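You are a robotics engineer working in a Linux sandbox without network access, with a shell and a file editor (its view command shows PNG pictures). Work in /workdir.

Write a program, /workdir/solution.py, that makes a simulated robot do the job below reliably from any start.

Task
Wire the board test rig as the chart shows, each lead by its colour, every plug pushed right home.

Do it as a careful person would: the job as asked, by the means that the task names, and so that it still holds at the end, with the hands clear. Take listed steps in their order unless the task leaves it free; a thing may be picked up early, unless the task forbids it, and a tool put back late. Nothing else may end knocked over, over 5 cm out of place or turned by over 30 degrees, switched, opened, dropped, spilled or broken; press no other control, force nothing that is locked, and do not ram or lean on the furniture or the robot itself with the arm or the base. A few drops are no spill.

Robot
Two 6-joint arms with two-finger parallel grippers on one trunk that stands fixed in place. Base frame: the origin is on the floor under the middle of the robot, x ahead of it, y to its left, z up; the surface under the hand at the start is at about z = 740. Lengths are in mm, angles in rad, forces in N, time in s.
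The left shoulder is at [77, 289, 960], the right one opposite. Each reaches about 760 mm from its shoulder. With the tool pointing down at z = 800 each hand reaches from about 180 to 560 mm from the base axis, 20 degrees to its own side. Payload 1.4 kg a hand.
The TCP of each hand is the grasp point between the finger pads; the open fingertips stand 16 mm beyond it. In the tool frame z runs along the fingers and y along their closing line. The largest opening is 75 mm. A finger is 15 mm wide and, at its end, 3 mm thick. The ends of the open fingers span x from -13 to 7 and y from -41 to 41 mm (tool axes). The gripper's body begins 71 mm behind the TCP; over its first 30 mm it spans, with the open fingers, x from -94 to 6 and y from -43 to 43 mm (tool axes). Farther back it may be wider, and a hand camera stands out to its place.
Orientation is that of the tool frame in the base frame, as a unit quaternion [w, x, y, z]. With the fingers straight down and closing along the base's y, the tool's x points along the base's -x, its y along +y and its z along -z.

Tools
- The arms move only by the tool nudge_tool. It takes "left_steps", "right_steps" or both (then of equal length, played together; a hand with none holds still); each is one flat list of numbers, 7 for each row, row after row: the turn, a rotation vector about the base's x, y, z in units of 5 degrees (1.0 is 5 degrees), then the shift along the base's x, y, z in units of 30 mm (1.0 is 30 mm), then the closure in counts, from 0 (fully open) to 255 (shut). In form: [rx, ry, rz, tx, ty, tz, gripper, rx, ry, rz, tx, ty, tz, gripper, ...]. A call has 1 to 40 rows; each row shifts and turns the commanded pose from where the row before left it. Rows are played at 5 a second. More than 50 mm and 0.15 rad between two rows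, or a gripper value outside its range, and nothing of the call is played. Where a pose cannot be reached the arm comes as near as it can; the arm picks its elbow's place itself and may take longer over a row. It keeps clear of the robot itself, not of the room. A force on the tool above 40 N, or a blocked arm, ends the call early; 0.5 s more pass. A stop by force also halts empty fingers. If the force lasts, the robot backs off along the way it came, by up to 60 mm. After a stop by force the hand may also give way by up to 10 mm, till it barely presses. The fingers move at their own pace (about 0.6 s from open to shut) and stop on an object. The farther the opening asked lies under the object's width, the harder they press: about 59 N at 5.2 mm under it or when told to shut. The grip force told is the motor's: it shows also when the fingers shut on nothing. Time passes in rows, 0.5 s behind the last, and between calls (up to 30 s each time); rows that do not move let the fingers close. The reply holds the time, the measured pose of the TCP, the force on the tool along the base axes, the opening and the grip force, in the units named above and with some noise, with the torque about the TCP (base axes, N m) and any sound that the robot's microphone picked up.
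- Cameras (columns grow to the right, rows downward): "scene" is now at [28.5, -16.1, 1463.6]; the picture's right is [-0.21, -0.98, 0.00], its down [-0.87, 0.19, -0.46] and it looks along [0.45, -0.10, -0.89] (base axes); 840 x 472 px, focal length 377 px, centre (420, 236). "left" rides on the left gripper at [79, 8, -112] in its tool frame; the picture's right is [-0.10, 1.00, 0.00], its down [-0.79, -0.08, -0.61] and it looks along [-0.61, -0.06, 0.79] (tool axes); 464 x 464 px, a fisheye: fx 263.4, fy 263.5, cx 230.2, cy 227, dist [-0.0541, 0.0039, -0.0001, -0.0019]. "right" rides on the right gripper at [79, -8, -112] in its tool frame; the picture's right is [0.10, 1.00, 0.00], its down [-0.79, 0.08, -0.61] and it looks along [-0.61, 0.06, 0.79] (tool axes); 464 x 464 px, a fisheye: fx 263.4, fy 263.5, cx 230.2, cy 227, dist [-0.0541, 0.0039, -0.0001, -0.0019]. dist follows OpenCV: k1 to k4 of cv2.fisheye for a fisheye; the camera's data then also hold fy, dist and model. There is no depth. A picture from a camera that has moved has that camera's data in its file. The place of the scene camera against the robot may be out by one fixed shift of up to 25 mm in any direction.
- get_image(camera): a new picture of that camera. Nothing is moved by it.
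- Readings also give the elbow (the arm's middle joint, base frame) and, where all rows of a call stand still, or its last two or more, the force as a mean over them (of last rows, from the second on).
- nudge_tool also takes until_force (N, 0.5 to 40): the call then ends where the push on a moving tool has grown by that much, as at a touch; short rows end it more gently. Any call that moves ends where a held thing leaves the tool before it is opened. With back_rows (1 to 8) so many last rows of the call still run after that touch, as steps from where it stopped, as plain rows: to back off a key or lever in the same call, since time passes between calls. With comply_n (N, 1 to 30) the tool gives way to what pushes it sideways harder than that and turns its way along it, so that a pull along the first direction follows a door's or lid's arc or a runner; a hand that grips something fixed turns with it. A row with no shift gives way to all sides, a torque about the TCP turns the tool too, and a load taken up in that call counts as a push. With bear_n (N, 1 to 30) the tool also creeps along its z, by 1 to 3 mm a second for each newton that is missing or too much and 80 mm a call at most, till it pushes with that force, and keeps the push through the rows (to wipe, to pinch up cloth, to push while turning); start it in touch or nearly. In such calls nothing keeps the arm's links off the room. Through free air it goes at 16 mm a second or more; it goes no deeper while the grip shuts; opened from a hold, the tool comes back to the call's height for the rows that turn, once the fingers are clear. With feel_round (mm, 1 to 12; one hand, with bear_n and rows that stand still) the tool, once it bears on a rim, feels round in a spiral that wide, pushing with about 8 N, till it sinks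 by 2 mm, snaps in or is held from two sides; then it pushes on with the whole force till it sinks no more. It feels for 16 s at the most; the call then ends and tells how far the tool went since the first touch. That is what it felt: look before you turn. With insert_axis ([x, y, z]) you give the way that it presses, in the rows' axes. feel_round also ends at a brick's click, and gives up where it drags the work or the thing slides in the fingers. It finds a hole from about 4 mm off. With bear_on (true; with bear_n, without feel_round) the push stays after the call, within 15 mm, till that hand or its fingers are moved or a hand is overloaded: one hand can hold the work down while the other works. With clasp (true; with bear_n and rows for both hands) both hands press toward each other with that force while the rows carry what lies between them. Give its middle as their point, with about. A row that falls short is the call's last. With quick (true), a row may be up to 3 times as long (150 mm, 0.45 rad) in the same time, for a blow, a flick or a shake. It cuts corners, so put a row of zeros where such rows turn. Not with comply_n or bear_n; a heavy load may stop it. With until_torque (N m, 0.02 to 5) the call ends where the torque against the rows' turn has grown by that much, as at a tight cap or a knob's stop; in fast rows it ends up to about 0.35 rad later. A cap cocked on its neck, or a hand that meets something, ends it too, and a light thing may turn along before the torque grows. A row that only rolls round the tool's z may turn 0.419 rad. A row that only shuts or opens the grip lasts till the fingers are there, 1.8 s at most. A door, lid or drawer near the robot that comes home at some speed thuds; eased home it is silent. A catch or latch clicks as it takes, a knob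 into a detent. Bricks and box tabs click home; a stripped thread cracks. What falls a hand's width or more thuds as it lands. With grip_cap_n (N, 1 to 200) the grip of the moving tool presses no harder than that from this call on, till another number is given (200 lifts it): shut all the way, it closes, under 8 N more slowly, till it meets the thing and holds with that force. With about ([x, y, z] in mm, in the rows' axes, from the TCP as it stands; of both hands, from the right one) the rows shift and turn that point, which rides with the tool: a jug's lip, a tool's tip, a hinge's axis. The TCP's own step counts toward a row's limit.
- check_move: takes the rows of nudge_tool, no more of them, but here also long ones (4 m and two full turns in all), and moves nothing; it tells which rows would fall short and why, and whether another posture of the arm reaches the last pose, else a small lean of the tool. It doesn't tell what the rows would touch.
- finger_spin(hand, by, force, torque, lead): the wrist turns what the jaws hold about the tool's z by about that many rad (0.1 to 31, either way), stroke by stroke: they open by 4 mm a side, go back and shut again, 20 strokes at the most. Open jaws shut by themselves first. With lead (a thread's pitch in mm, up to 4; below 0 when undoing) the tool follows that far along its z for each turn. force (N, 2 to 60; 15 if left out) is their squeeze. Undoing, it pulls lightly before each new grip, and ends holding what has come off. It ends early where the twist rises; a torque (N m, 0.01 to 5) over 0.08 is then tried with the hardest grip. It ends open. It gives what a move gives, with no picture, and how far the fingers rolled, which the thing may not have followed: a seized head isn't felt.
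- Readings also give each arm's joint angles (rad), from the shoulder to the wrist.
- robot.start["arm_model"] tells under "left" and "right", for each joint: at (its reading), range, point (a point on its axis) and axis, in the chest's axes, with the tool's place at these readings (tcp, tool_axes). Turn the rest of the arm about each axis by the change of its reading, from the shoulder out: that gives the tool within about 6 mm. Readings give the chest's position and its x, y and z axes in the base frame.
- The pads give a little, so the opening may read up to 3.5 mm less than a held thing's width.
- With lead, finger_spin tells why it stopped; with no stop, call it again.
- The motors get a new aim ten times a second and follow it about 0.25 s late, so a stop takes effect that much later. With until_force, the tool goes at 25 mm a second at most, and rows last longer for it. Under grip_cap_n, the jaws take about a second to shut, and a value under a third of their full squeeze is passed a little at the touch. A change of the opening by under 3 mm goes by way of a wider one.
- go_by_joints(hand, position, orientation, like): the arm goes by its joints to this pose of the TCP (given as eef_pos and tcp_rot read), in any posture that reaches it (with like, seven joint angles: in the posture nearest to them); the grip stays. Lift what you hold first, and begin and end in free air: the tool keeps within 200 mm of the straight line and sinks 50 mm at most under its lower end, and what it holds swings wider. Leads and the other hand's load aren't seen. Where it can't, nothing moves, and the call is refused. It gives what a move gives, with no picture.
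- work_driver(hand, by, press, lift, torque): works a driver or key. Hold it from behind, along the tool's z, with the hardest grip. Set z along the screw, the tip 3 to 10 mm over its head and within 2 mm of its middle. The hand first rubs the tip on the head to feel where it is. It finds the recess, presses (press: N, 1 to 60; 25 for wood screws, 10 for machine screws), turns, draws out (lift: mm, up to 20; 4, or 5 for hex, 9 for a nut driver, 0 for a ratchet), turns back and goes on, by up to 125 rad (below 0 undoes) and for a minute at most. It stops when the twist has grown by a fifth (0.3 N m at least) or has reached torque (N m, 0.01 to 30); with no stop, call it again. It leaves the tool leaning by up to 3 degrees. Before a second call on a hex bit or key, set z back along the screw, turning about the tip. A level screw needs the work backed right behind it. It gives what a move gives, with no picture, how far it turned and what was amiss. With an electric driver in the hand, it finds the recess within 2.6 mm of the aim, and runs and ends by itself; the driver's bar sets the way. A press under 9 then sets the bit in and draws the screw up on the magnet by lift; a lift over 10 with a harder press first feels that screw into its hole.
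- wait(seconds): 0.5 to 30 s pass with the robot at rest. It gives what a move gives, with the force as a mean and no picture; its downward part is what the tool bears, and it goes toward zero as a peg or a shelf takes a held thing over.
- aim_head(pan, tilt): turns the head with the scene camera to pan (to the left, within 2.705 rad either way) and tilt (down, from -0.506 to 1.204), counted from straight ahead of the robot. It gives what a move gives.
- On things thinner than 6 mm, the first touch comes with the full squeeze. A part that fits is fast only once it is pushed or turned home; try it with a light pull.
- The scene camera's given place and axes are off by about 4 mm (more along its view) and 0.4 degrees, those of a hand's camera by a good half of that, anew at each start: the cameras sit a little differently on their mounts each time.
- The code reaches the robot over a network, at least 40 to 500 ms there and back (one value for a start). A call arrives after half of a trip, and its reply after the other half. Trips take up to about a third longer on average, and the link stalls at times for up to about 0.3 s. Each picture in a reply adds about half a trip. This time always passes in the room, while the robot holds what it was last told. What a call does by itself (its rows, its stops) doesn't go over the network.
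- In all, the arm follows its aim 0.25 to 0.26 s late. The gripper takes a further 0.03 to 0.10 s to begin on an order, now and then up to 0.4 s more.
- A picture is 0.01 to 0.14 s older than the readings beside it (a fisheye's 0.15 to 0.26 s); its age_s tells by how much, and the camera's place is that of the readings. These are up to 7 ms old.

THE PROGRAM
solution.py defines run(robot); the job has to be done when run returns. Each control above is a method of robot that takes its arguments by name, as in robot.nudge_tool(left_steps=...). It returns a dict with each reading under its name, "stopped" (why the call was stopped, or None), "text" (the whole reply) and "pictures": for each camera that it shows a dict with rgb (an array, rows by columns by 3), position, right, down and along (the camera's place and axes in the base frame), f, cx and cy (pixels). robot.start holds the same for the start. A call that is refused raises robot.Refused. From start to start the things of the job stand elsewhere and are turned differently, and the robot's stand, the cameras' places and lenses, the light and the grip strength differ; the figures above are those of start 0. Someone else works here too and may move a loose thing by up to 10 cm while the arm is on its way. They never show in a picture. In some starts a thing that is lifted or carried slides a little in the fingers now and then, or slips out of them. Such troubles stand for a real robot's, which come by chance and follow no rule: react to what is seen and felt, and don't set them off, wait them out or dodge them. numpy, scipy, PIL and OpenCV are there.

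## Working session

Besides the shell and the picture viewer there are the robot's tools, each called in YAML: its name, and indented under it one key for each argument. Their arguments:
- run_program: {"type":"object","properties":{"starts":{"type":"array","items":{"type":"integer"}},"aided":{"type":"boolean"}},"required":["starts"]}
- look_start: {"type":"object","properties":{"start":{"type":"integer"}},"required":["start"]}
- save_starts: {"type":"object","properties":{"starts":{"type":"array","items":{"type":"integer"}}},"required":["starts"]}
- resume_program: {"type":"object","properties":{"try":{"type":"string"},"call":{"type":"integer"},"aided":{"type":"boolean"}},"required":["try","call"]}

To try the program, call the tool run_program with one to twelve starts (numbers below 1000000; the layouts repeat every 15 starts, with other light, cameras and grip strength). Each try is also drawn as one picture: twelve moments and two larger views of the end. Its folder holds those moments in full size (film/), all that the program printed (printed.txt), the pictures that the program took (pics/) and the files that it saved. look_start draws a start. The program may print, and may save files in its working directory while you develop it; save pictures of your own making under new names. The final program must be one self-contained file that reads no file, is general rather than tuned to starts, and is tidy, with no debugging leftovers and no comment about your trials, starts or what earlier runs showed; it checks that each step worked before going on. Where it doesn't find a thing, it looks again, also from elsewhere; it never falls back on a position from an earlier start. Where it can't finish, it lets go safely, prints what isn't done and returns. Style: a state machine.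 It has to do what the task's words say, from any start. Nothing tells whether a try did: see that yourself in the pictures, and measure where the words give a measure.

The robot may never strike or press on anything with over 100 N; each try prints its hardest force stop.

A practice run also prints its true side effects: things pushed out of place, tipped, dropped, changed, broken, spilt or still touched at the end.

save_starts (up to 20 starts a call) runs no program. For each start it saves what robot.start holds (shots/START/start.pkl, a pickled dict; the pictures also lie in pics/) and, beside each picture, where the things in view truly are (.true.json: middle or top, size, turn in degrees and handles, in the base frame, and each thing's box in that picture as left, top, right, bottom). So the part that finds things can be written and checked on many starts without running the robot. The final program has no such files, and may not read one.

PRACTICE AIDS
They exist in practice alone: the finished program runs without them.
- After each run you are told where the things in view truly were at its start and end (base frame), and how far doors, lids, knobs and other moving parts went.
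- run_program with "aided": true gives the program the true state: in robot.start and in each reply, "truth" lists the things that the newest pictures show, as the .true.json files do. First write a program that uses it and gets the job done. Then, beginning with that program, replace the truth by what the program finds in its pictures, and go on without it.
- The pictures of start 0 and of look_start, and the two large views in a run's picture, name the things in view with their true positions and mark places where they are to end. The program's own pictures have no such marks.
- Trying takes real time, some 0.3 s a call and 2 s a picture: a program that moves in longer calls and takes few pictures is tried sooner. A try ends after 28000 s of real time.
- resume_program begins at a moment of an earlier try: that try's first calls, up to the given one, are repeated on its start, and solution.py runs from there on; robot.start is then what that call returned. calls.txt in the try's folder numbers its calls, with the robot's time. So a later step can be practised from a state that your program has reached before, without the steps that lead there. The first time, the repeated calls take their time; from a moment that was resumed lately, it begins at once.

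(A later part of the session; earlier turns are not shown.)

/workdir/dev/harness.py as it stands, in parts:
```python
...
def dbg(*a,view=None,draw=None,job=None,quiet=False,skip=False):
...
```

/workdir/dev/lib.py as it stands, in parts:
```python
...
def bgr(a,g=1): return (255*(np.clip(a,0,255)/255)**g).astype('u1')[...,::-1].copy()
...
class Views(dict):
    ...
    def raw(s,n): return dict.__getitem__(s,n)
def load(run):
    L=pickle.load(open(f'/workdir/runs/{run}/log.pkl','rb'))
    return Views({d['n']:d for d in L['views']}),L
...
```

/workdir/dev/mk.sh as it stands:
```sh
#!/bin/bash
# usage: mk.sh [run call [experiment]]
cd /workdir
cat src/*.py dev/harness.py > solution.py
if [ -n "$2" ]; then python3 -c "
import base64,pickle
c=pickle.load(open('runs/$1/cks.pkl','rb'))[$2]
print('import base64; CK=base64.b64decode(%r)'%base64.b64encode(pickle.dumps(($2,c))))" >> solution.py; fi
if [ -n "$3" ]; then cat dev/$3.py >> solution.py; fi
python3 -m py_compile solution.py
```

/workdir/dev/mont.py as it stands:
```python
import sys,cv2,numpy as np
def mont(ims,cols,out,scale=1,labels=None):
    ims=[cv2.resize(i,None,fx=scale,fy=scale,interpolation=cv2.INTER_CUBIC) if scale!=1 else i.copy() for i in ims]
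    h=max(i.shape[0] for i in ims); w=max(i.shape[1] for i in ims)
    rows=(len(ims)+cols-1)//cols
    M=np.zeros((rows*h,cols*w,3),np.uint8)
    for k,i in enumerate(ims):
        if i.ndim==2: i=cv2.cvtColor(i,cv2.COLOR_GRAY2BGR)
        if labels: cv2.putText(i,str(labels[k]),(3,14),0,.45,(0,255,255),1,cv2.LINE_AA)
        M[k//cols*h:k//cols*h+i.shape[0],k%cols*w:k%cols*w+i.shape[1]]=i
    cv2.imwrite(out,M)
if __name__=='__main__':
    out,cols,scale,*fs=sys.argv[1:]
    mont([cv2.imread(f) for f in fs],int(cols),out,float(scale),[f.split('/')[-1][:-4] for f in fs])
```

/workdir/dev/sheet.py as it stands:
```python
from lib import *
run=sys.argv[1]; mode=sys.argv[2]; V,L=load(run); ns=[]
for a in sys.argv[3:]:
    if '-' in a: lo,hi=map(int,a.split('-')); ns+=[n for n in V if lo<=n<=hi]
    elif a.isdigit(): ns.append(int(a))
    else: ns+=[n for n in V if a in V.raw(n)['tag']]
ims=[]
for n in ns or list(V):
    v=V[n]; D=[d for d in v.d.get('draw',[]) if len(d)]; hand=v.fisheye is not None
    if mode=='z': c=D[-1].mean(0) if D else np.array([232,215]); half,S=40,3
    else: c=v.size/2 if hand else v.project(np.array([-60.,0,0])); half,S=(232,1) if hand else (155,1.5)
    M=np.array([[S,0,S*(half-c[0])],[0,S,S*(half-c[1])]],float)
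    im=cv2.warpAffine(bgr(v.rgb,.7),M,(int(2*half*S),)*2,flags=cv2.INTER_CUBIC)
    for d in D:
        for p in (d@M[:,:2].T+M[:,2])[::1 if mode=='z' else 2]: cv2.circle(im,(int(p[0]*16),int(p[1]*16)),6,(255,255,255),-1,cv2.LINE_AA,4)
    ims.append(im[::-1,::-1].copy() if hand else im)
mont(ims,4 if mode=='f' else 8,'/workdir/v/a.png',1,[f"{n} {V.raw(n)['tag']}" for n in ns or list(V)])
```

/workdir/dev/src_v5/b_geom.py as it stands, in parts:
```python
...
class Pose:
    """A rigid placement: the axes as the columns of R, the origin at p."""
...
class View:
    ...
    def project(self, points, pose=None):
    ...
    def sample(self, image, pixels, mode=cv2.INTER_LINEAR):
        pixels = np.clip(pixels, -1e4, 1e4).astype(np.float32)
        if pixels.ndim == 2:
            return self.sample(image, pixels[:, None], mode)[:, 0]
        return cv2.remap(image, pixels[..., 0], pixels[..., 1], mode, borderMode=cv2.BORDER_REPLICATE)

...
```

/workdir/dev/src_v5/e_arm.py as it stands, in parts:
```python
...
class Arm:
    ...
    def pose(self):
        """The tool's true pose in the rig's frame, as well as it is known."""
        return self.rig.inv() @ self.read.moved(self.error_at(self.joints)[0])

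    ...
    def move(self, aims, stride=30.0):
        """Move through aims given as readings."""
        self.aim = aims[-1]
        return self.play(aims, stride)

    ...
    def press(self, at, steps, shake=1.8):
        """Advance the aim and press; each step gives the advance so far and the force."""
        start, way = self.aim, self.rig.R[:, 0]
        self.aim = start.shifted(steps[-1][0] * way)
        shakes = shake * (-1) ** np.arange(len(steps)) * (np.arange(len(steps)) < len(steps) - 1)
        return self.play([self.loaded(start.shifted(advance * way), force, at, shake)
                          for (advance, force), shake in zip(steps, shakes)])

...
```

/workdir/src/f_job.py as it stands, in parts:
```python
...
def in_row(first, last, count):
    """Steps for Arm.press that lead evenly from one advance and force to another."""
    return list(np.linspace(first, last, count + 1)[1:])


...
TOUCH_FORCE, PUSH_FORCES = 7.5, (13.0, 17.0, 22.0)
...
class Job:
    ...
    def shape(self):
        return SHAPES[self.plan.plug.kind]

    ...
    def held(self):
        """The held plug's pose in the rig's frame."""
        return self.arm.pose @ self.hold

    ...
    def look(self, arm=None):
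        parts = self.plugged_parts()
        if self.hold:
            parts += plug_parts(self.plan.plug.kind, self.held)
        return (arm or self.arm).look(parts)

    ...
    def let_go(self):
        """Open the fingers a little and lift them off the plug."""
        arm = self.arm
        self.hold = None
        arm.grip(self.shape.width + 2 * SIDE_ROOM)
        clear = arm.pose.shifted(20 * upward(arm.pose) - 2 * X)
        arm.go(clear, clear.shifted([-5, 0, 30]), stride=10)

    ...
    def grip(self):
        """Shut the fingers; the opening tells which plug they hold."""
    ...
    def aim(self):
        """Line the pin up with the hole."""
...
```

```bash
cd /workdir; cat > dev/seats.py <<'E'
import sys,glob,re,collections
import numpy as np
D=collections.defaultdict(list)
for d in sorted(sum((glob.glob(f'/workdir/runs/{a}*') for a in sys.argv[1:]),[])):
    try: L=open(d+'/dbg.txt').read().split('\n')
    except FileNotFoundError: continue
    last={}
    for l in L:
        m=re.match(r'\s*(\d+)\s+\d+ seat (.*?) \[\s*(\S+)\s+(\S+)\s+(\S+?)\s*\] share (\S+)',l)
        if m: last.setdefault(m[2],[]).append((float(m[3]),float(m[6])))
    for p,v in last.items(): D[p].append((d.split('start')[-1],v[0][0],v[-1][0]))
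for p,v in D.items():
    print(f'{p:17s}',' '.join(f'{s}:{a:.1f}/{b:.1f}' for s,a,b in sorted(v,key=lambda e:e[2])))
E
python3 dev/seats.py 028 030 031; ls shots | head -30; ls shots/0/pics; python3 -c "
import json;d=json.load(open('shots/0/pics/000_scene.true.json'));print(str(d)[:1500])"
```

```text
supply 4 V        172:0.0/-0.2 157:-0.4/-0.0 153:0.8/0.2 124:1.0/0.3 142:1.0/0.6 146:0.9/0.6 122:1.0/0.7 117:1.0/0.9 164:1.2/0.9 158:1.2/0.9 107:1.3/0.9 121:1.0/0.9 118:1.3/0.9 147:1.3/1.0 155:1.3/1.0 123:1.1/1.0 132:0.8/1.0 127:0.8/1.0 113:1.0/1.0 120:1.1/1.1 159:1.3/1.1 115:1.2/1.1 111:1.1/1.1 131:1.0/1.1 130:1.4/1.1 162:1.1/1.1 110:1.1/1.2 114:1.4/1.4
meter IN          153:0.7/-0.7 114:0.5/0.0 120:0.5/0.3 124:0.7/0.3 107:0.8/0.3 146:0.8/0.4 142:0.8/0.5 122:0.8/0.6 157:0.9/0.6 113:1.0/0.6 159:1.1/0.6 117:1.0/0.7 172:0.9/0.7 110:0.8/0.7 123:0.6/0.7 115:0.9/0.7 164:0.9/0.8 158:0.7/0.8 132:0.7/0.8 111:0.8/0.8 162:0.9/0.8 130:0.9/0.9 121:0.7/0.9 155:0.9/0.9 118:1.3/1.0 127:0.9/1.1 147:0.8/1.1 131:0.9/1.2
tester AUDIO      107:-0.7/-0.5 113:0.2/0.1 147:0.8/0.2 172:0.7/0.4 131:0.3/0.4 162:0.5/0.5 153:0.6/0.5 146:0.6/0.5 158:0.6/0.5 111:0.7/0.6 115:0.7/0.6 157:0.6/0.6 121:0.6/0.6 122:0.4/0.6 127:0.7/0.6 114:0.2/0.6 142:0.4/0.6 130:0.8/0.7 132:0.6/0.7 159:0.4/0.7 155:1.0/0.8 120:0.3/0.8 164:0.9/0.8 123:0.7/1.0 110:0.8/1.0 124:1.1/1.0 117:0.9/1.0 118:0.9/1.1
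speaker IN        155:-1.2/-0.9 147:-0.4/-0.6 111:0.1/-0.3 162:0.5/0.0 123:0.4/0.1 107:0.3/0.2 146:0.2/0.2 121:-0.1/0.3 113:0.7/0.3 120:0.3/0.3 130:1.0/0.4 132:0.8/0.4 114:0.6/0.6 122:0.3/0.6 157:0.6/0.6 124:0.9/0.6 115:0.7/0.7 131:0.6/0.7 117:0.8/0.8 127:0.8/0.8 153:0.9/0.8 158:0.9/0.8 110:0.6/0.8 118:0.6/0.9 164:0.3/0.9 142:0.9/0.9 159:0.7/1.0 172:1.4/1.4
programmer PHONE  158:0.4/-0.8 120:-0.7/-0.8 114:-0.4/-0.7 115:-0.2/-0.7 172:-0.7/-0.7 107:-0.5/-0.7 124:-0.6/-0.7 142:-0.1/-0.6 130:-0.3/-0.6 113:-0.1/-0.6 153:-0.7/-0.6 159:-0.5/-0.6 155:-0.2/-0.6 132:-0.2/-0.6 118:-0.4/-0.6 110:-0.7/-0.5 131:-0.5/-0.5 146:-0.5/-0.5 121:-0.5/-0.5 147:-0.6/-0.5 111:-0.3/-0.5 162:-0.4/-0.5 117:-0.1/-0.4 123:-0.4/-0.4 157:-0.3/-0.4 122:-0.5/-0.4 127:-0.5/-0.4 164:-0.4/-0.3
tester DATA       147:-0.7/-0.9 121:-0.5/-0.9 113:-0.6/-0.9 153:-0.6/-0.9 146:-0.3/-0.8 162:-0.7/-0.8 124:-0.3/-0.8 107:-0.6/-0.7 172:-0.5/-0.7 158:-0.5/-0.6 120:-0.1/-0.6 111:-0.3/-0.6 123:-0.4/-0.6 110:-0.4/-0.5 142:0.2/-0.5 164:-0.3/-0.5 122:-0.5/-0.4 131:-0.4/-0.4 114:-0.3/-0.4 130:-0.0/-0.4 132:-0.5/-0.4 157:-0.2/-0.4 115:-0.4/-0.3 155:-0.3/-0.3 159:-0.6/-0.3 118:-0.4/-0.3 117:-0.5/-0.2 127:-0.3/-0.1
tester POWER      164:1.8/0.6 142:1.1/0.9 153:1.6/0.9 172:1.5/1.0 113:1.1/1.0 157:1.0/1.0 120:1.6/1.0 127:1.7/1.0 162:1.6/1.1 117:-4.9/1.4 146:1.1/1.4 155:1.9/1.5 107:1.6/1.5 121:0.8/1.5 131:1.6/1.5 111:1.6/1.6 123:1.7/1.6 115:1.6/1.6 122:1.3/1.6 159:1.4/1.7 132:1.7/1.7 158:1.3/1.7 118:2.3/1.8 114:2.1/1.8 147:1.9/1.9 130:1.2/1.9 110:1.0/1.9 124:2.4/2.0
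meter OUT         153:1.0/-0.1 117:0.5/0.5 122:1.4/0.5 142:0.6/0.6 157:0.6/0.7 162:0.5/0.7 131:1.7/0.9 146:1.2/0.9 107:1.0/0.9 172:0.9/0.9 132:1.5/1.0 120:1.1/1.0 123:1.0/1.1 159:1.4/1.1 121:0.9/1.1 118:1.8/1.1 127:0.8/1.2 147:1.5/1.3 110:1.6/1.3 130:1.1/1.4 155:1.2/1.4 115:1.3/1.4 158:1.0/1.5 164:1.3/1.5 114:1.6/1.5 113:1.4/1.6 124:1.1/1.7 111:1.5/1.7
0
1
10
11
12
13
14
2
3
4
5
6
7
8
9
000_left.json
000_left.png
000_left.true.json
000_right.json
000_right.png
000_right.true.json
000_scene.json
000_scene.png
000_scene.true.json
{'time_s': 0.0, 'things': [{'name': 'red lead', 'centre': [344.0, 137.0, 743.0], 'corners': [[309.0, 96.0, 742.0], [417.0, 140.0, 746.0], [394.0, 191.0, 746.0], [292.0, 133.0, 742.0]], 'top_z': 746.0, 'box': [280, 247, 334, 306]}, {'name': 'red plug', 'centre': [414.0, 200.0, 746.0], 'size': [12.0, 12.0, 48.0], 'yaw': -66.0, 'tilt': 90, 'foot_top_z': [740.0, 752.0], 'box': [269, 246, 282, 264]}, {'name': 'red plug', 'centre': [437.0, 149.0, 746.0], 'size': [12.0, 12.0, 48.0], 'yaw': -66.0, 'tilt': 90, 'foot_top_z': [740.0, 752.0], 'box': [293, 231, 306, 248]}, {'name': 'black lead', 'centre': [245.0, 6.0, 742.0], 'corners': [[299.0, -43.0, 747.0], [317.0, 9.0, 746.0], [203.0, 40.0, 741.0], [193.0, 6.0, 740.0]], 'top_z': 747.0, 'box': [364, 279, 404, 346]}, {'name': 'black plug', 'centre': [338.0, 2.0, 746.0], 'size': [12.0, 12.0, 48.0], 'yaw': -109.0, 'tilt': 90, 'foot_top_z': [740.0, 752.0], 'box': [373, 258, 381, 280]}, {'name': 'black plug', 'centre': [319.0, -51.0, 746.0], 'size': [12.0, 12.0, 48.0], 'yaw': -110.0, 'tilt': 89, 'foot_top_z': [740.0, 753.0], 'box': [401, 261, 409, 282]}, {'name': 'blue lead', 'centre': [365.0, -48.0, 743.0], 'corners': [[308.0, -59.0, 742.0], [440.0, -71.0, 744.0], [427.0, -17.0, 744.0], [302.0, -42.0, 742.0]],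 'top_z': 744.0, 'box': [379, 219, 412, 283]}, {'name': 'blue plug', 'centre': [448.0, -12.0, 744.0], 'size': [18.0, 9.0, 47.0], 'yaw': -77.0, 'tilt': 90, 'foot_top_z': [740.0, 749.0], 'box': [369, 212, 381, 231]}, {'name': 'blue plug
```

```bash
cd /workdir/dev; cat > t1.py <<'E'
from lib import *
for run,lo,hi in (('031_start155',111,118),('031_start155',145,152)):
    V,L=load(run)
    for n,name,kw,r in L['calls']:
        if lo<=n<=hi:
            if name=='nudge_tool':
                h='right' if 'right_steps' in kw else 'left'
                rows=np.array(kw[h+'_steps']).reshape(-1,7)
                print(n,name,len(rows),'sum',(rows[:,3:6].sum(0)*30).round(1),'pos',r[h+'_eef_pos'],'F',r[h+'_wrist_force'],'T',r[h+'_wrist_torque'],r[h+'_finger_gap'],r.get('heard'))
            else: print(n,name, V.raw(n).get('tool',[0,0])[1] if n in V else '')
import json
d=json.load(open('../shots/0/pics/000_scene.true.json'))
for t in d['things']: print(t['name'],t.get('size'),t.get('centre'))
E
python3 t1.py; sed -n 87,108p ../runs/031_start155/dbg.txt | cut -c1-150
```

```text
111 get_image [ -42.88 -292.63   41.89]
112 nudge_tool 23 sum [63.  -0.4 43. ] pos [486.5, -333.1, 779.8] F [-8.2, -0.6, -5.6] T [-0.04, 0.08, -0.04] 9.4 None
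113 get_image [ -29.64 -290.59   40.46]
114 nudge_tool 9 sum [41.2  0.9 37.7] pos [492.1, -332.5, 778.0] F [0.1, 0.7, -1.4] T [-0.05, 0.15, 0.0] 9.6 snap
115 nudge_tool 1 sum [0. 0. 0.] pos [492.2, -332.4, 778.1] F [1.2, 0.2, -0.4] T [0.04, 0.13, -0.03] 9.6 None
116 nudge_tool 1 sum [0. 0. 0.] pos [493.8, -332.6, 778.8] F [1.5, -0.4, 0.1] T [0.02, 0.07, -0.05] 26.4 None
117 nudge_tool 7 sum [-5.5 -0.2 49.8] pos [488.7, -332.7, 826.6] F [1.7, 0.5, -1.2] T [-0.02, -0.05, 0.0] 26.4 None
118 get_image [ -28.81 -291.23   89.43]
145 get_image [ -40.37 -207.18   42.66]
146 nudge_tool 23 sum [61.5  4.7 41.5] pos [490.6, -248.9, 781.2] F [-7.9, -1.1, -1.1] T [0.02, 0.06, -0.01] 9.6 None
147 get_image [ -28.88 -206.78   42.19]
148 nudge_tool 9 sum [46.  -0.  40.9] pos [494.4, -248.5, 780.9] F [0.9, 0.6, -1.3] T [-0.06, 0.1, 0.04] 9.6 snap
149 nudge_tool 1 sum [0. 0. 0.] pos [494.6, -248.7, 781.1] F [0.6, -0.1, -0.2] T [-0.02, 0.09, 0.0] 9.6 None
150 nudge_tool 1 sum [0. 0. 0.] pos [494.7, -248.6, 781.1] F [0.7, 0.5, -0.4] T [0.01, 0.12, 0.04] 26.4 None
151 nudge_tool 6 sum [-7.5  0.1 49.5] pos [489.9, -249.9, 828.9] F [3.8, 0.7, -2.7] T [-0.03, 0.03, -0.03] 26.4 None
152 get_image [ -28.34 -208.58   90.5 ]
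red lead None [344.0, 137.0, 743.0]
red plug [12.0, 12.0, 48.0] [414.0, 200.0, 746.0]
red plug [12.0, 12.0, 48.0] [437.0, 149.0, 746.0]
black lead None [245.0, 6.0, 742.0]
black plug [12.0, 12.0, 48.0] [338.0, 2.0, 746.0]
black plug [12.0, 12.0, 48.0] [319.0, -51.0, 746.0]
blue lead None [365.0, -48.0, 743.0]
blue plug [18.0, 9.0, 47.0] [448.0, -12.0, 744.0]
blue plug [14.0, 9.0, 44.0] [460.0, -67.0, 744.0]
yellow lead None [384.0, -278.0, 743.0]
yellow plug [11.0, 11.0, 52.0] [476.0, -255.0, 745.0]
yellow plug [11.0, 11.0, 52.0] [473.0, -311.0, 745.0]
orange back cover [76.0, 122.0, 22.0] [416.0, -500.0, 768.0]
  92    97 plan right speaker IN [39.  0.  0.] 17 True
  93   100 state straddle
  94   100 track [ -48.5  -200.65    5.14] [ 3.41 -1.71 -0.04] share 1.00
  94   100 beside inf 27.00
  98   106 track [ -48.39 -200.59    5.35] [ 3.93 -1.68 -0.04] share 0.92
  98   106 down -0.09 -0.40 0.38 False
  98   106 state grip
  99   107 gap 9.40
 100   107 hold [ 0.01 -0.4   0.79  0.2   0.18  0.15] 0.74 wide [-0.88 -0.23  0.48] 0.76
 103   109 hold [ 0.01 -0.64 -0.07  0.05  0.07  0.22] 0.76 wide [-1.87  0.45  0.48] 0.84
 103   109 state carry
 105   109 attitude [ 0. -0.  0.]
 106   112 state aim
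 107   112 hold [ 0.   -0.61 -0.18 -0.1  -0.01 -0.2 ] 0.74 wide [-0.96 -0.38 -0.02] 0.75
 111   118 off [ 1.05 -0.55 -0.62] 0.80
 111   118 state touch
 113   123 tip [ 7.54  1.67 -1.3 ] aim [0. 0.]
 113   123 state push
 114   126 TEXT ['heard: snap']
 114   126 STOPPED right stopped in row 9 (right hand): the arm was blocked; the commanded pose is now the measured one
 114   126 state release
 118   130 seat speaker IN [-1.19  0.08 -0.  ] share 1.00
```

```bash
cd /workdir/dev; python3 sheet.py 031_start155 z 107-118 145-152 331-335
```

```text
(no output)
```

View /workdir/v/a.png

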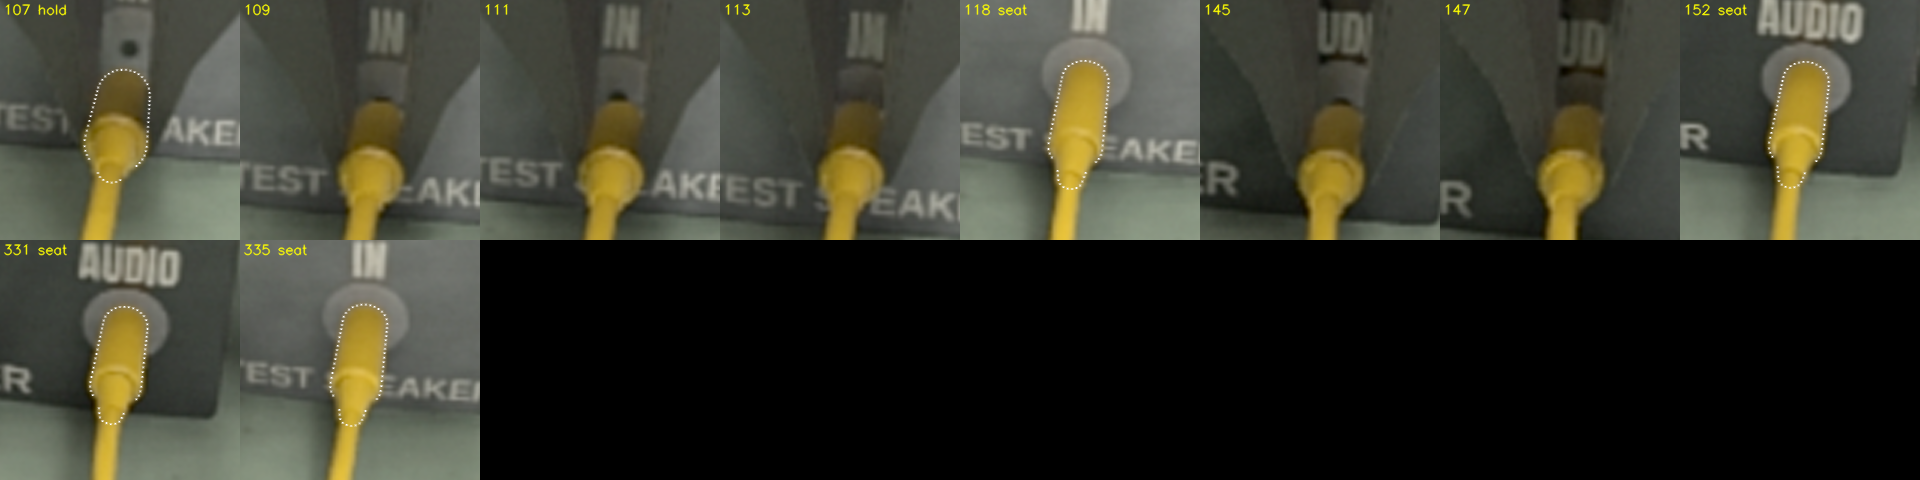

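```bash
cd /workdir; grep -h "STOPPED" runs/03[01]*/dbg.txt | sed 's/^ *[0-9]* *[0-9]* //' | cut -c1-80 | sort | uniq -c | sort -rn | head -20; grep -h "pushed" runs/03[01]*/dbg.txt | head -30; cd dev; cat > t2.py <<'E'
from lib import *
import glob
for d in sorted(glob.glob('../runs/03[01]*')):
    run=d.split('/')[-1]; V,L=load(run); C=L['calls']; out=[]
    for i,(n,name,kw,r) in enumerate(C):
        if r.get('heard') and 'snap' in str(r['heard']) and name=='nudge_tool':
            h='right' if 'right_steps' in kw else 'left'
            out.append(f"{len(kw[h+'_steps'])//7}{'B'+r['stopped'].split()[3] if r['stopped'] else ''}:{r[h+'_wrist_force'][0]:.0f}")
    print(run,*out)
E
python3 t2.py
```

```text
     29 STOPPED right stopped in row 9 (right hand): the arm was blocked; the commanded 
     26 STOPPED left stopped in row 9 (left hand): the arm was blocked; the commanded po
      4 STOPPED left stopped in row 9 (left hand): the arm was blocked (hand on somethin
      2 STOPPED right stopped in row 12 (right hand): the arm was blocked; the commanded
      2 STOPPED left stopped in row 7 (left hand): the force on the tool passed its limi
      2 STOPPED left stopped in row 11 (left hand): the arm was blocked; the commanded p
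      2 STOPPED left left hand out of reach, approached as far as the arm can
      1 STOPPED right stopped in row 5 (right hand): the force on the tool passed its li
      1 STOPPED right right hand out of reach, approached as far as the arm can
 125   133 pushed 13.00 [12.25  1.83 -1.12] False
 403   249 pushed 13.00 [9.37 0.2  0.25] False
 570   462 pushed 13.00 [9.98 0.11 0.14] False
 134    49 pushed 13.00 [ 7.59 -0.31 -0.07] False
 176    94 pushed 13.00 [ 9.   -0.17 -0.52] False
 121   171 pushed 13.00 [11.26  1.   -1.04] False
 583   886 pushed 13.00 [11.13 -0.61  3.71] False
 593   906 pushed 13.00 [11.36 -0.71  4.13] False
 306   354 pushed 13.00 [16.91 -0.62  8.99] False
 320   377 pushed 13.00 [16.93 -0.99  8.32] False
 336   403 pushed 13.00 [14.65 -0.37  4.03] False
 350   425 pushed 13.00 [13.65  1.    0.45] False
 352   428 pushed 17.00 [13.7   0.82  0.59] False
 354   430 pushed 22.00 [ 5.17  9.2  -4.12] False
 366   449 pushed 13.00 [10.88 -0.19  0.91] False
 368   452 pushed 17.00 [-0.66  8.06 -4.1 ] False
 382   474 pushed 13.00 [-7.4   9.78 -4.15] False
 396   496 pushed 13.00 [-7.37  4.3  -2.39] False
 412   520 pushed 13.00 [-3.73  0.34  0.11] False
 169    84 pushed 13.00 [ 6.83 -0.18 -0.13] False
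 209   133 pushed 13.00 [ 7.34  0.04 -0.32] False
030_start120 9B9:2 9:-17 9:-17 9B9:0 9:-19 9B9:1 9:-14 9:-15
030_start121 9B9:1 9:-18 9:-18 9B9:0 9:-14 9B9:2 9B9:1 9B9:1
030_start122 9B9:1 9B9:2 9:-19 9B9:2 9:-12 9:-18 9:-16 9:-14
030_start123 9B9:-1 9:-14 12B12:2 9:-15 9:-16 9:-16 9:-14 9:-17
030_start124 9:-13 9:-18 9B9:0 9B9:-0 9B9:0 9:-17 9:-15 9:-14
030_start127 9:-1 9:-10 9:-11 9:-7 9:-9 9:-13 9:-16 9:-9
030_start130 9B9:0 9B9:1 9B9:2 9B9:2 9:-14 9:-19 9:-16 9:-18
030_start131 9B9:-0 9:-15 9B9:1 9B9:0 9:-14 9:-15 9:-18 9:-14
030_start132 9B9:1 9:-15 9:-17 9:-19 9:-15 9B9:1 9:-16 9:-11
030_start142 9:-16 11B11:1 9:-11 9:-7 9:-11 9:-9 9:-16 9:-9
030_start146 9B9:-0 9:-16 12B12:1 9:-14 9:-20 9B9:0 9:-19 9:-15
030_start147 9B9:-0 9:-16 9B9:-0 9B9:-0 9:-15 9:-12 9:-14 9B9:1
031_start153 9B9:0 9:-20 9B9:1 9:-17 9:-16 9:-15 9:-14 9:-7
031_start155 9B9:1 9B9:1 9B9:0 9B9:1 9:-20 9:-16 9:-14 9B9:-0
031_start157 9:-9 9:-8 9:3 9:-12 9:-8 9:-10 9:-9 9:-9
031_start158 9B9:2 9B9:1 9B9:1 9B9:1 9:-16 9:-18 9:-12 9:-9
031_start159 9B9:1 9:-15 9B9:1 9B9:2 9B9:1 9:-15 9:-16 9:-14
031_start162 9B9:2 9:-22 9B9:1 9:-16 9:-13 9:-20 9:-20 9:-15
031_start164 9B9:-0 9B9:0 9B9:2 9B9:0 9:-15 9:-13 9:-14 9:-22
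031_start172 9:-13 11B11:0 9:-22 9:-3 9:-11 9:-3 9:-11 9:-10
```

```bash
cd /workdir/dev; ls *.py | tr '\n' ' '; cat > x_push.py <<'E'

def _tr(job,tag):
    v=job.look()
    t=[(x['centre'],x.get('yaw'),x.get('tilt')) for x in (_REC.truth or {}).get('things',[]) if x['name']=='yellow plug'] if isinstance(_REC.truth,dict) else [(x['centre'],x.get('yaw'),x.get('tilt')) for x in (_REC.truth or []) if x['name']=='yellow plug']
    print(tag,t,'tool',job.arm.pose.p, 'tip', job.tip if job.hold else None)
def experiment(job):
    arm=job.arm; tip=job.hold(job.shape.pin*X)
    _tr(job,'before')
    before=TOUCH_FORCE
    for force in (13,13,17):
        way = 0.7 * max(-job.held.p[0], 0)
        arm.aim = Pose(arm.aim.R, arm.read(tip) - arm.aim.R @ tip)
        print(arm.press(tip, in_row((0, before), (way, force), 7) + [(way, force)] * 2), arm.snapped)
        _tr(job,f'pushed {force}')
    arm.move([arm.read], stride=20)
    _tr(job,'relaxed')
    arm.grip(27); _tr(job,'open')
    job.let_go(); _tr(job,'away')
E
./mk.sh 031_start155 113 x_push
```

```text
ba1.py ba2.py base.py cam.py e1.py e2.py e3.py e4.py e5.py e6.py e_tmp.py ed.py f1.py f2.py fold.py g1.py g2.py g3.py h1.py h2.py h3.py harness.py k1.py kin.py l1.py lib.py mont.py o1.py o2.py o3.py o4.py r1.py s1.py s2.py s3.py seats.py sheet.py sum.py t1.py t2.py v1.py v2.py v3.py x1.py x2.py x3.py x4.py x5.py x6.py y1.py y2.py y3.py y4.py y5.py y6.py 
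```

resume_program:
  try: "031_start155"
  call: 113
  aided: true

```text
start 155: the program ran to its end; ended at 138 s after 14 calls; force stops 0; side effects: none; picture: runs/032_start155/film.png
truly, at the start (base frame, mm): red lead middle [307.0, 138.0, 743.0]; red plug middle [399.0, 155.0, 746.0], turned -97.0 degrees; red plug middle [392.0, 100.0, 746.0], turned -97.0 degrees; black lead middle [310.0, 36.0, 743.0]; black plug middle [403.0, 41.0, 746.0], turned -104.0 degrees; black plug middle [389.0, -14.0, 746.0], turned -104.0 degrees; blue lead middle [315.0, -69.0, 742.0]; blue plug middle [405.0, -92.0, 744.0], turned -122.0 degrees; blue plug middle [375.0, -139.0, 744.0], turned -122.0 degrees; yellow lead middle [360.0, -222.0, 743.0]; yellow plug middle [450.0, -189.0, 745.0], turned -87.0 degrees; yellow plug middle [453.0, -245.0, 745.0], turned -87.0 degrees; orange back cover middle [416.0, -550.0, 768.0], turned -90.0 degrees; rugged phone middle [435.0, -550.0, 759.0], turned -90.0 degrees
truly, at the end (base frame, mm): red lead middle [413.0, 163.0, 759.0]; red plug middle [501.0, 200.0, 770.0], turned -90.0 degrees; red plug middle [501.0, 125.0, 771.0], turned -91.0 degrees; black lead middle [310.0, 36.0, 743.0]; black plug middle [403.0, 41.0, 746.0], turned -104.0 degrees; black plug middle [389.0, -14.0, 746.0], turned -104.0 degrees; blue lead middle [315.0, -69.0, 742.0]; blue plug middle [405.0, -92.0, 744.0], turned -122.0 degrees; blue plug middle [375.0, -139.0, 744.0], turned -122.0 degrees; yellow lead middle [397.0, -296.0, 751.0]; yellow plug middle [449.0, -196.0, 746.0], turned -48.0 degrees; yellow plug middle [503.0, -335.0, 770.0], turned -91.0 degrees; rugged phone middle [435.0, -550.0,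 759.0], turned -90.0 degrees; orange back cover middle [416.0, -550.0, 768.0], turned -90.0 degrees; leaflet middle [753.0, -550.0, 873.0], turned -90.0 degrees; yellow scrap tray middle [505.0, -700.0, 752.0], turned -90.0 degrees
before [([449.0, -195.0, 746.0], -51.0, 90), ([494.0, -335.0, 769.0], -91.0, 92)] tool [ -29.65 -290.59   40.42] tip [ 7.53  1.67 -1.31]
None False
pushed 13 [([449.0, -196.0, 746.0], -49.0, 90), ([501.0, -335.0, 769.0], -91.0, 92)] tool [ -22.13 -290.57   40.32] tip [15.13  1.91 -1.15]
stopped in row 10 (right hand): the arm was blocked; the commanded pose is now the measured one True
pushed 13 [([449.0, -196.0, 746.0], -48.0, 90), ([503.0, -335.0, 770.0], -91.0, 91)] tool [ -21.26 -291.03   41.01] tip [15.65  1.22 -1.56]
stopped in row 11 (right hand): the arm was blocked; the commanded pose is now the measured one True
pushed 17 [([449.0, -196.0, 746.0], -48.0, 90), ([503.0, -335.0, 770.0], -91.0, 91)] tool [ -21.38 -291.06   41.4 ] tip [15.57  1.23 -1.06]
relaxed [([449.0, -196.0, 746.0], -48.0, 90), ([503.0, -335.0, 770.0], -91.0, 91)] tool [ -21.21 -291.02   41.36] tip [15.75  1.31 -1.06]
open [([449.0, -196.0, 746.0], -48.0, 90), ([503.0, -335.0, 770.0], -91.0, 91)] tool [ -22.75 -291.7    42.1 ] tip [14.23  0.44 -0.28]
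away [([449.0, -196.0, 746.0], -48.0, 90), ([503.0, -335.0, 770.0], -91.0, 91)] tool [ -27.29 -291.14   90.58] tip None
```

```bash
cd /workdir/dev; python3 sum.py 031_start153 030_start123 031_start162 031_start158; python3 sheet.py 031_start153 f plugs; cp ../v/a.png ../v/b.png; cat > t3.py <<'E'
from lib import *
run=sys.argv[1]
V,L=load(run)
ims=[];tags=[]
for n in V:
    v=V[n]
    if v.fisheye is None and 'plugs' in v.d['tag']:
        x,y=np.mgrid[40:-330:-0.8,330:-200:-0.8]
        im=v.sample(v.rgb,v.project(np.stack([x,y,0*x+3],-1)),cv2.INTER_CUBIC)
        ims.append(bgr(im,.8)); tags.append(str(n))
mont(ims[:9],3,'/workdir/v/a.png',1,tags[:9])
E
python3 t3.py 031_start153
```

```text
030:123 | 16 L:4V * | 56 L:IN * | 100 R:IN p * | 140 R:AUDIO * | 178 R:PHONE * | 218 R:DATA * SCAN@249 x80 | 339 R:POWER[39,12,0] slid@349 slid@353 * SCAN@373 | 383 L:OUT[39,24,0] * || 442 calls 395s 
031:153 | 16 L:4V * | 52 L:IN * | 96 R:IN * | 132 R:AUDIO * | 172 R:PHONE * | 214 R:DATA * | 248 L:POWER * | 285 L:OUT[39,216,0] INDIRECT slid@293 LAY_DOWN@295 | 309 L:OUT[39,180,0] INDIRECT n LAY_DOWN@322 | 337 L:OUT[39,180,0] INDIRECT n d n d d LAY_DOWN@360 | 374 L:OUT[39,180,0] INDIRECT n LAY_DOWN@387 | 403 L:OUT[39,-36,0] n slid@417 m slid@431 m slid@445 m m m m slid@489 m m LAY_DOWN@509 | 525 L:OUT | 539 L:OUT | 553 L:OUT n slid@564 slid@567 slid@571 slid@583 p m slid@585 slid@593 p m slid@595 * || 640 calls 972s 
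031:158 | 16 L:4V x * | 52 L:IN * | 92 R:AUDIO * | 126 R:IN * | 162 L:PHONE * | 204 R:DATA * x191 | 493 R:POWER[39,-12,0] OOR@494 n x * | 532 R:OUT * || 598 calls 447s 
031:162 | 16 L:4V * | 50 L:IN * | 88 R:IN * | 122 R:AUDIO * | 156 R:DATA d * | 196 L:PHONE * | 238 L:OUT[39,24,0] d * | 278 L:POWER[39,12,0] n d slid@294 slid@298 slid@306 p m slid@308 slid@320 p m slid@322 p m slid@350 p p FORCE@353 p m slid@366 p p m p m p m p m slid@414 LAY_DOWN@414 | 430 R:POWER slid@441 slid@445 * || 491 calls 607s 
```

View /workdir/v/a.png

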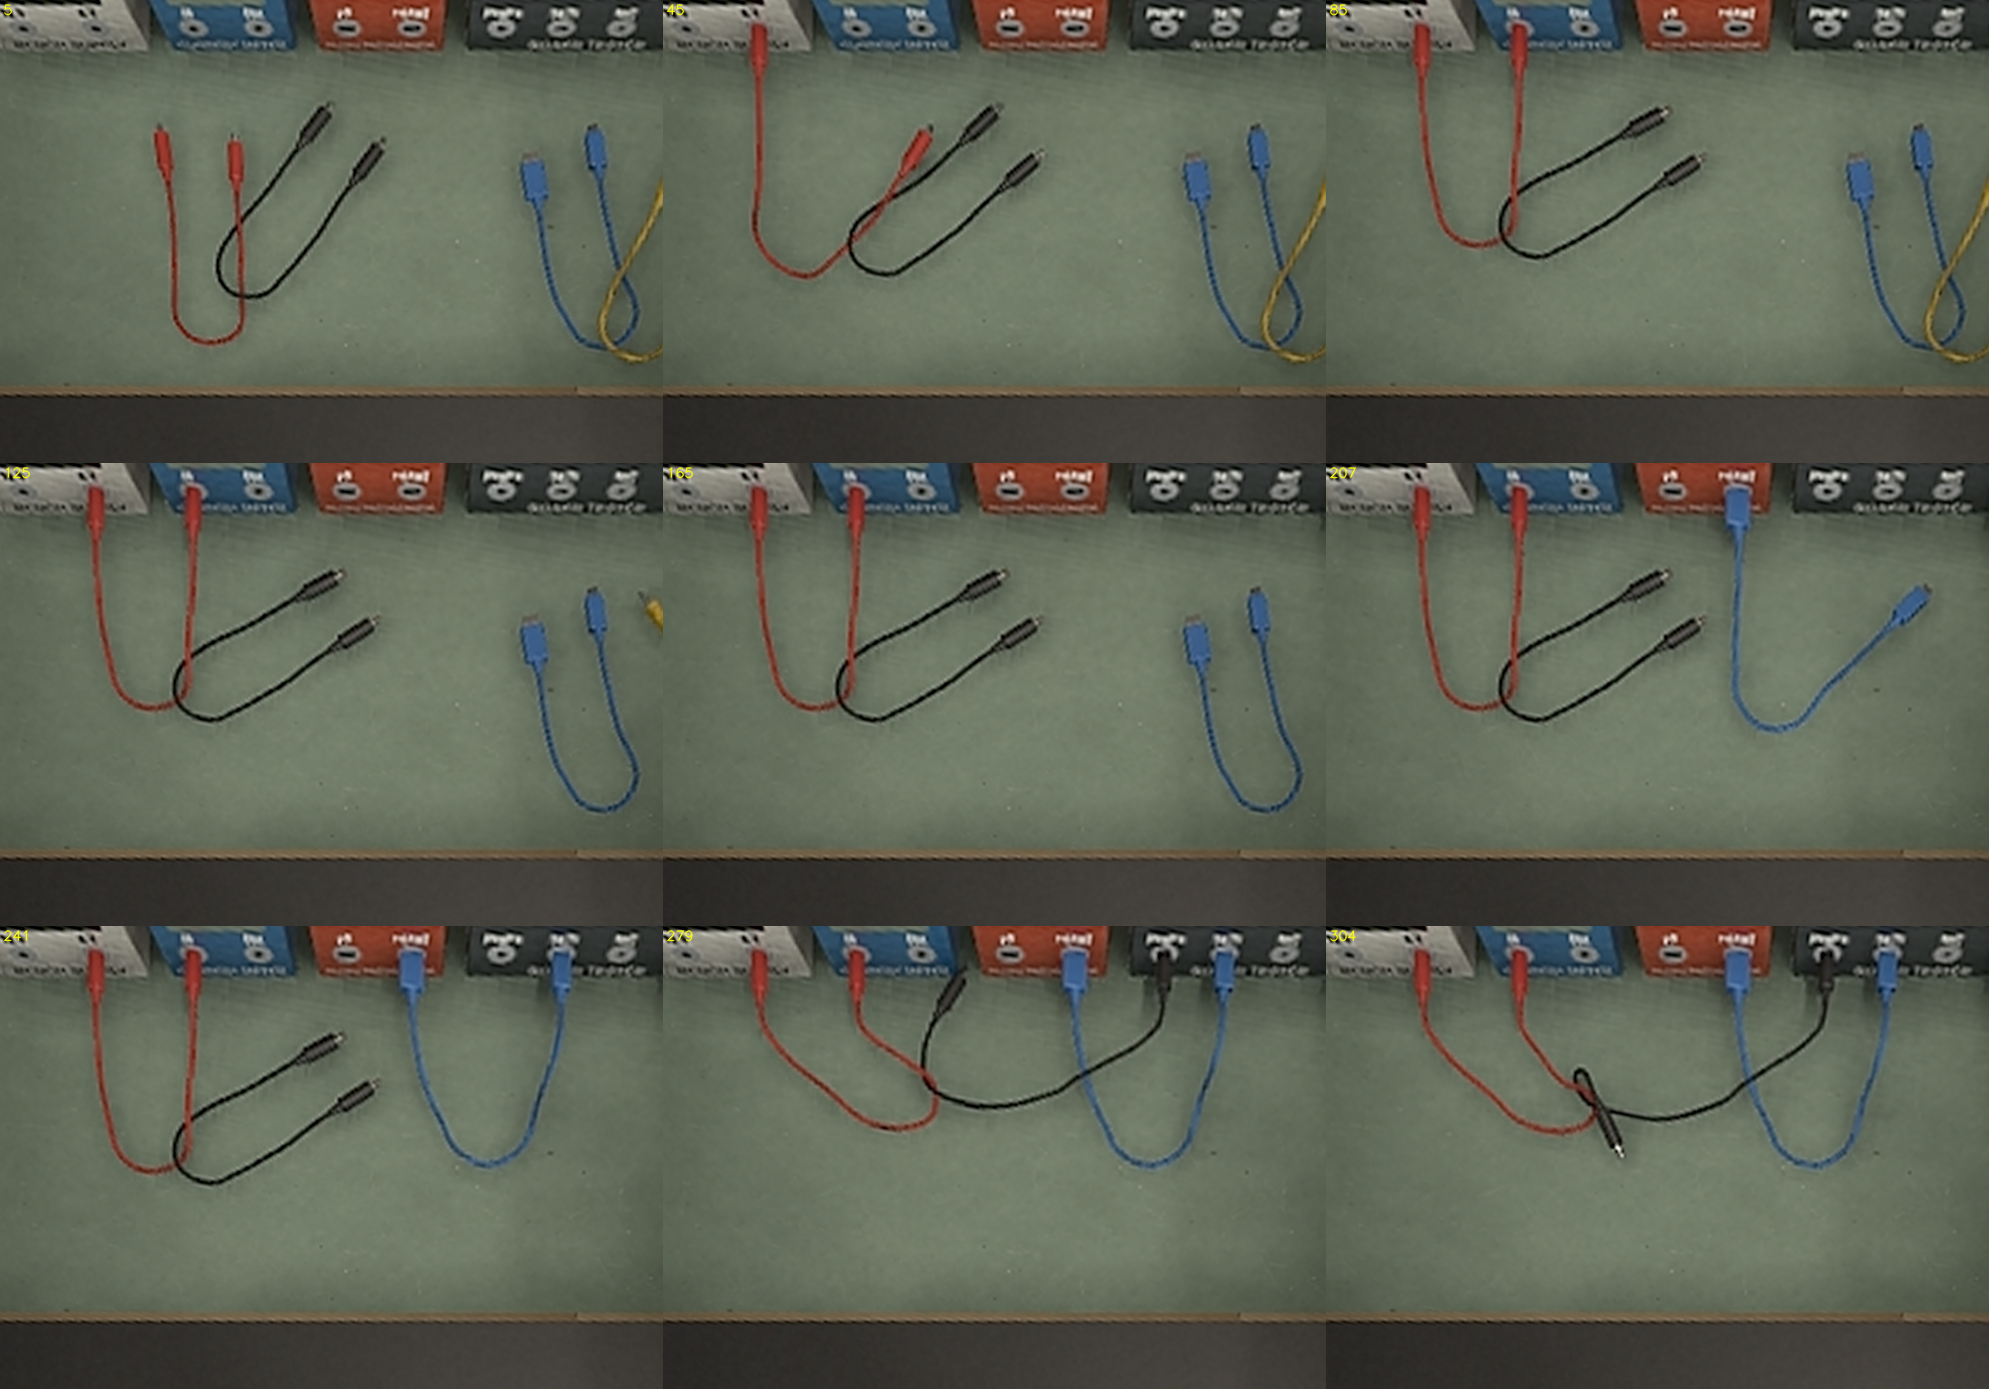

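```bash
cd /workdir/dev; awk '$1>=276 && $1<=310' ../runs/031_start153/dbg.txt | cut -c1-150; python3 sheet.py 031_start153 f 279-295
```

```text
 276   398 seat tester POWER [ 1.65  0.25 -0.01] share 0.65
 276   398 state next_lead
 276   398 state survey
 279   404 plugs black [barrel [-2. 92.] -31 0.78]
 279   404 room black [inf]
 281   404 state calibrate
 281   404 state sight
 284   408 plugs black [barrel [-32. 112.] 144 0.71]
 285   408 track [-33.1  111.99   5.9 ] [142.45  -0.06   0.02] share 0.54
 285   408 state approach
 285   408 plan left meter OUT [ 39. 216.   0.] 17 False
 286   413 state straddle
 287   413 track [-33.14 111.9    5.34] [142.85  -1.52   0.01] share 0.45
 287   413 beside inf 41.00
 291   420 track [-33.07 111.34   5.59] [142.71  -1.33   0.05] share 0.43
 291   420 down -0.28 -1.61 0.74 False
 291   420 state grip
 292   422 gap 10.40
 293   422 hold [-0.   -0.03  0.54  0.23  0.13 -0.01] 0.39 wide [-12.18   0.61   0.31] 0.56
 295   424 hold [ 0.   -0.64  0.17  0.24 -0.28 -0.69] 0.45 wide [-3.77 -1.85  3.91] 0.50
 295   424 state lay_down
 296   424 lay [-113.    130.12    6.  ] 60.00
 301   438 state next_lead
 301   438 state survey
 304   444 plugs black [barrel [-135.   97.] -155 0.62]
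 304   444 room black [5.]
 305   444 state calibrate
 305   444 state sight
 308   448 plugs black [barrel [-135.   98.] -169 0.61]
 309   448 track [-134.88   97.12    5.99] [-169.14   -0.69   -0.03] share 0.83
 309   448 state approach
 309   448 plan left meter OUT [ 39. 180.   0.] 17 False
 310   452 state straddle
```

View /workdir/v/a.png

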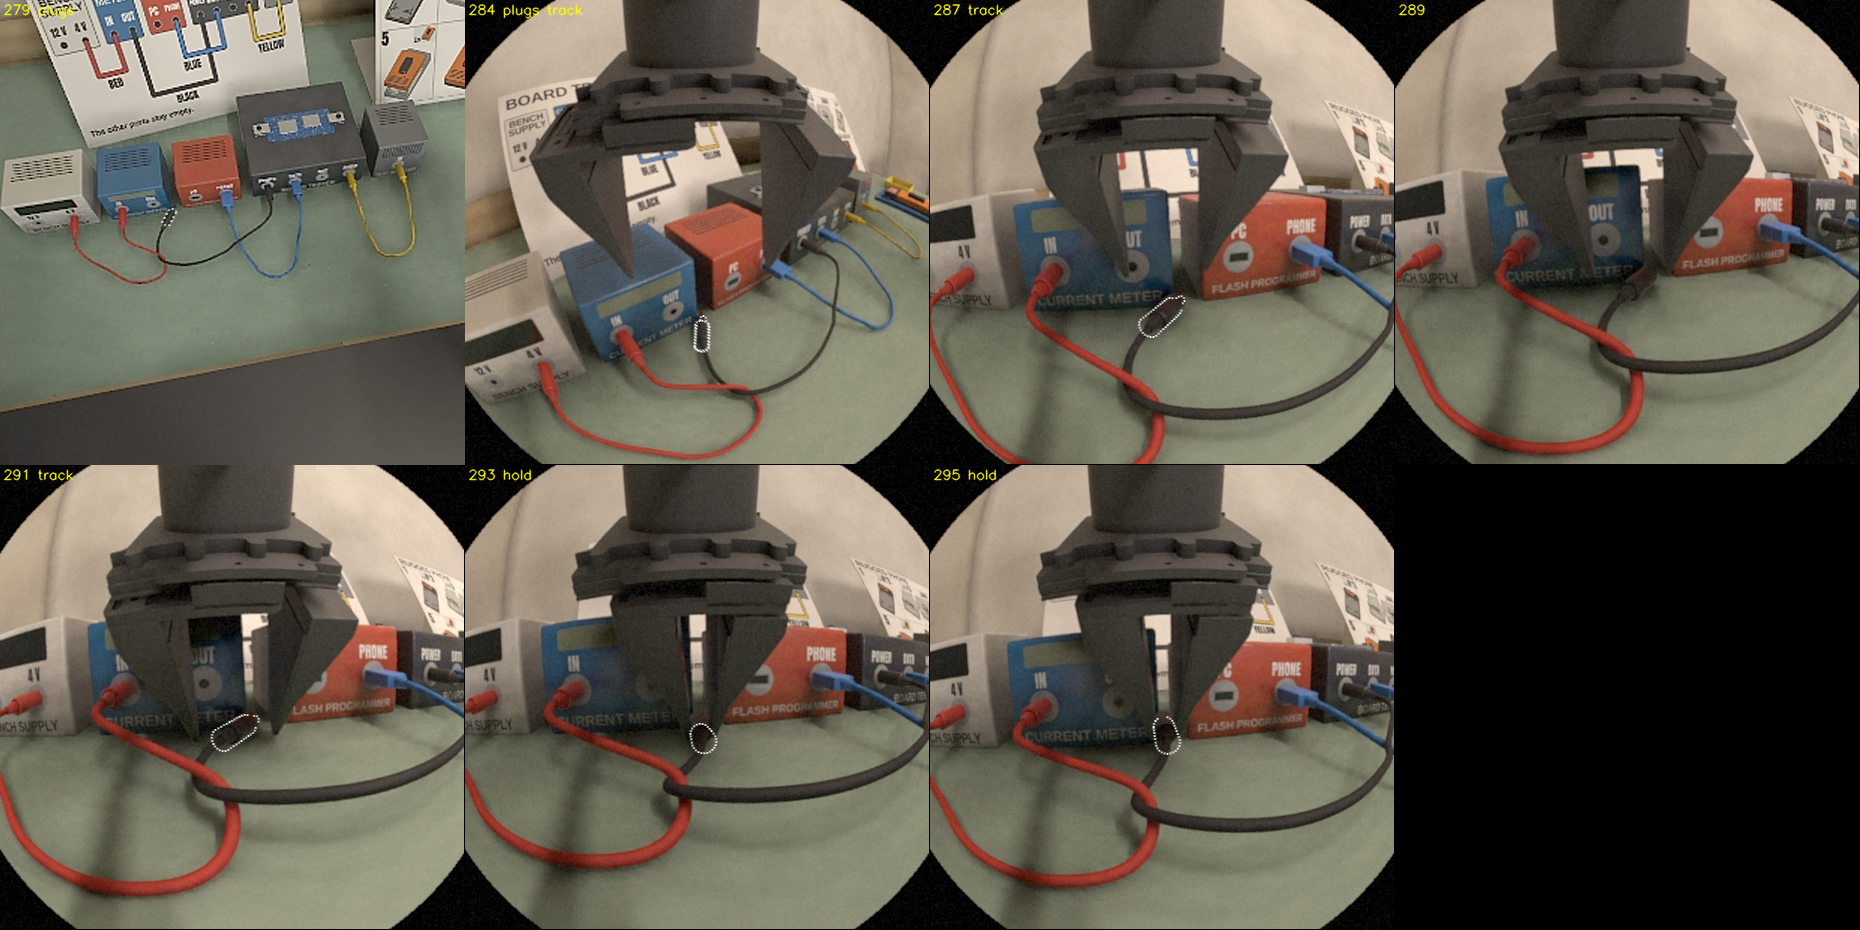

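```bash
cd /workdir/dev; awk '$1>=272 && $1<=356' ../runs/031_start162/dbg.txt | grep -v state | cut -c1-150; python3 sheet.py 031_start162 z 277-356
```

```text
 276   318 plugs black [barrel [-131.  -86.] -80 0.66]
 278   318 track [-131.49  -80.72    5.63] [-80.97   0.84  -0.01] share 0.85
 278   318 plan left tester POWER [39. 12.  0.] 17 True
 280   321 track [-130.28  -80.83    5.9 ] [-80.47   1.8    0.01] share 0.84
 280   321 beside 5.00 31.24
 287   330 track [-129.75  -96.33    5.82] [-86.77   1.75  -0.08] share 0.67
 287   330 down -13.96 -1.62 1.15 True
 289   333 track [-128.47  -95.8     5.42] [-85.09   1.3   -0.14] share 0.64
 289   333 down -0.34 0.51 0.90 True
 290   334 gap 10.50
 291   334 hold [ 0.    0.14  0.57  0.99 -0.15  0.45] 0.50 wide [-0.31  0.87  1.32] 0.89
 294   336 hold [-0.    0.35  0.16  0.05 -0.1   0.14] 0.11 wide [-8.41 -2.04 -1.64] 0.81
 296   336 attitude [ 0. -0.  0.]
 298   340 hold [ 0.    0.27  0.04  0.05 -0.02  0.13] 0.11 wide [-7.24 -1.61 -3.44] 0.94
 302   346 off [ 0.68  0.18 -0.65] 0.80
 304   352 tip [16.7   0.15 10.11] aim [0. 0.]
 306   354 hold [-0.    0.01 -0.03  0.02 -0.07  0.09] 0.25 wide [-13.67  -2.81   0.72] 0.73
 306   354 pushed 13.00 [16.91 -0.62  8.99] False
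 308   358 hold [-0.   -0.27  0.05 -0.07 -0.03 -0.15] 0.10 wide [-5.88 -2.16 -3.44] 0.88
 316   369 off [-0.19  0.53 -0.5 ] 0.70
 318   374 tip [16.7  -0.12  9.36] aim [0. 0.]
 320   377 hold [-0.   -0.12  0.   -0.52  0.01 -0.49] 0.35 wide [-6.54 -2.97 -2.42] 0.72
 320   377 pushed 13.00 [16.93 -0.99  8.32] False
 322   380 hold [-0.    0.07  0.07 -0.02 -0.06 -0.05] 0.10 wide [-7.29 -1.82 -3.31] 0.94
 332   395 off [-0.16 -0.23  0.86] 0.70
 334   400 tip [14.6  -0.54  4.06] aim [0. 0.]
 336   403 hold [ 0.01 -0.13  0.02  1.04 -0.03  0.69] 0.52 wide [-5.41  3.3   1.23] 0.66
 336   403 pushed 13.00 [14.65 -0.37  4.03] False
 338   406 jump [ 4.64  4.05 -1.33]
 338   406 hold [ 0.   -0.41  0.16 -0.3  -0.06 -0.52] 0.66 wide [ 2.45 -1.44 -1.07] 0.81
 346   417 off [-0.33 -0.03 -0.52] 0.70
 348   423 tip [15.27  0.13  1.23] aim [0. 0.]
 350   425 hold [-0.    0.12 -0.06  0.35  0.08  0.16] 0.42 wide [ 0.68  2.77 -0.56] 0.67
 350   425 pushed 13.00 [13.65  1.    0.45] False
 352   428 hold [-0.   -0.13 -0.03 -0.1  -0.01 -0.01] 0.48 wide [ 5.59  0.58 -3.18] 0.53
 352   428 pushed 17.00 [13.7   0.82  0.59] False
 353   430 STOPPED left stopped in row 7 (left hand): the force on the tool passed its limit at 40 N (the readings are from after the 
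 354   430 jump [ 5.62 -1.93  0.45]
 354   430 hold [ 0.01 -0.34  0.27 -0.85 -0.21 -0.31] 0.62 wide [-0.15 -0.9  -0.39] 0.59
 354   430 pushed 22.00 [ 5.17  9.2  -4.12] False
 356   432 hold [ 0.01  0.19 -0.12  0.02  0.14 -0.08] 0.74 wide [14.63  1.17 -1.27] 0.80
```

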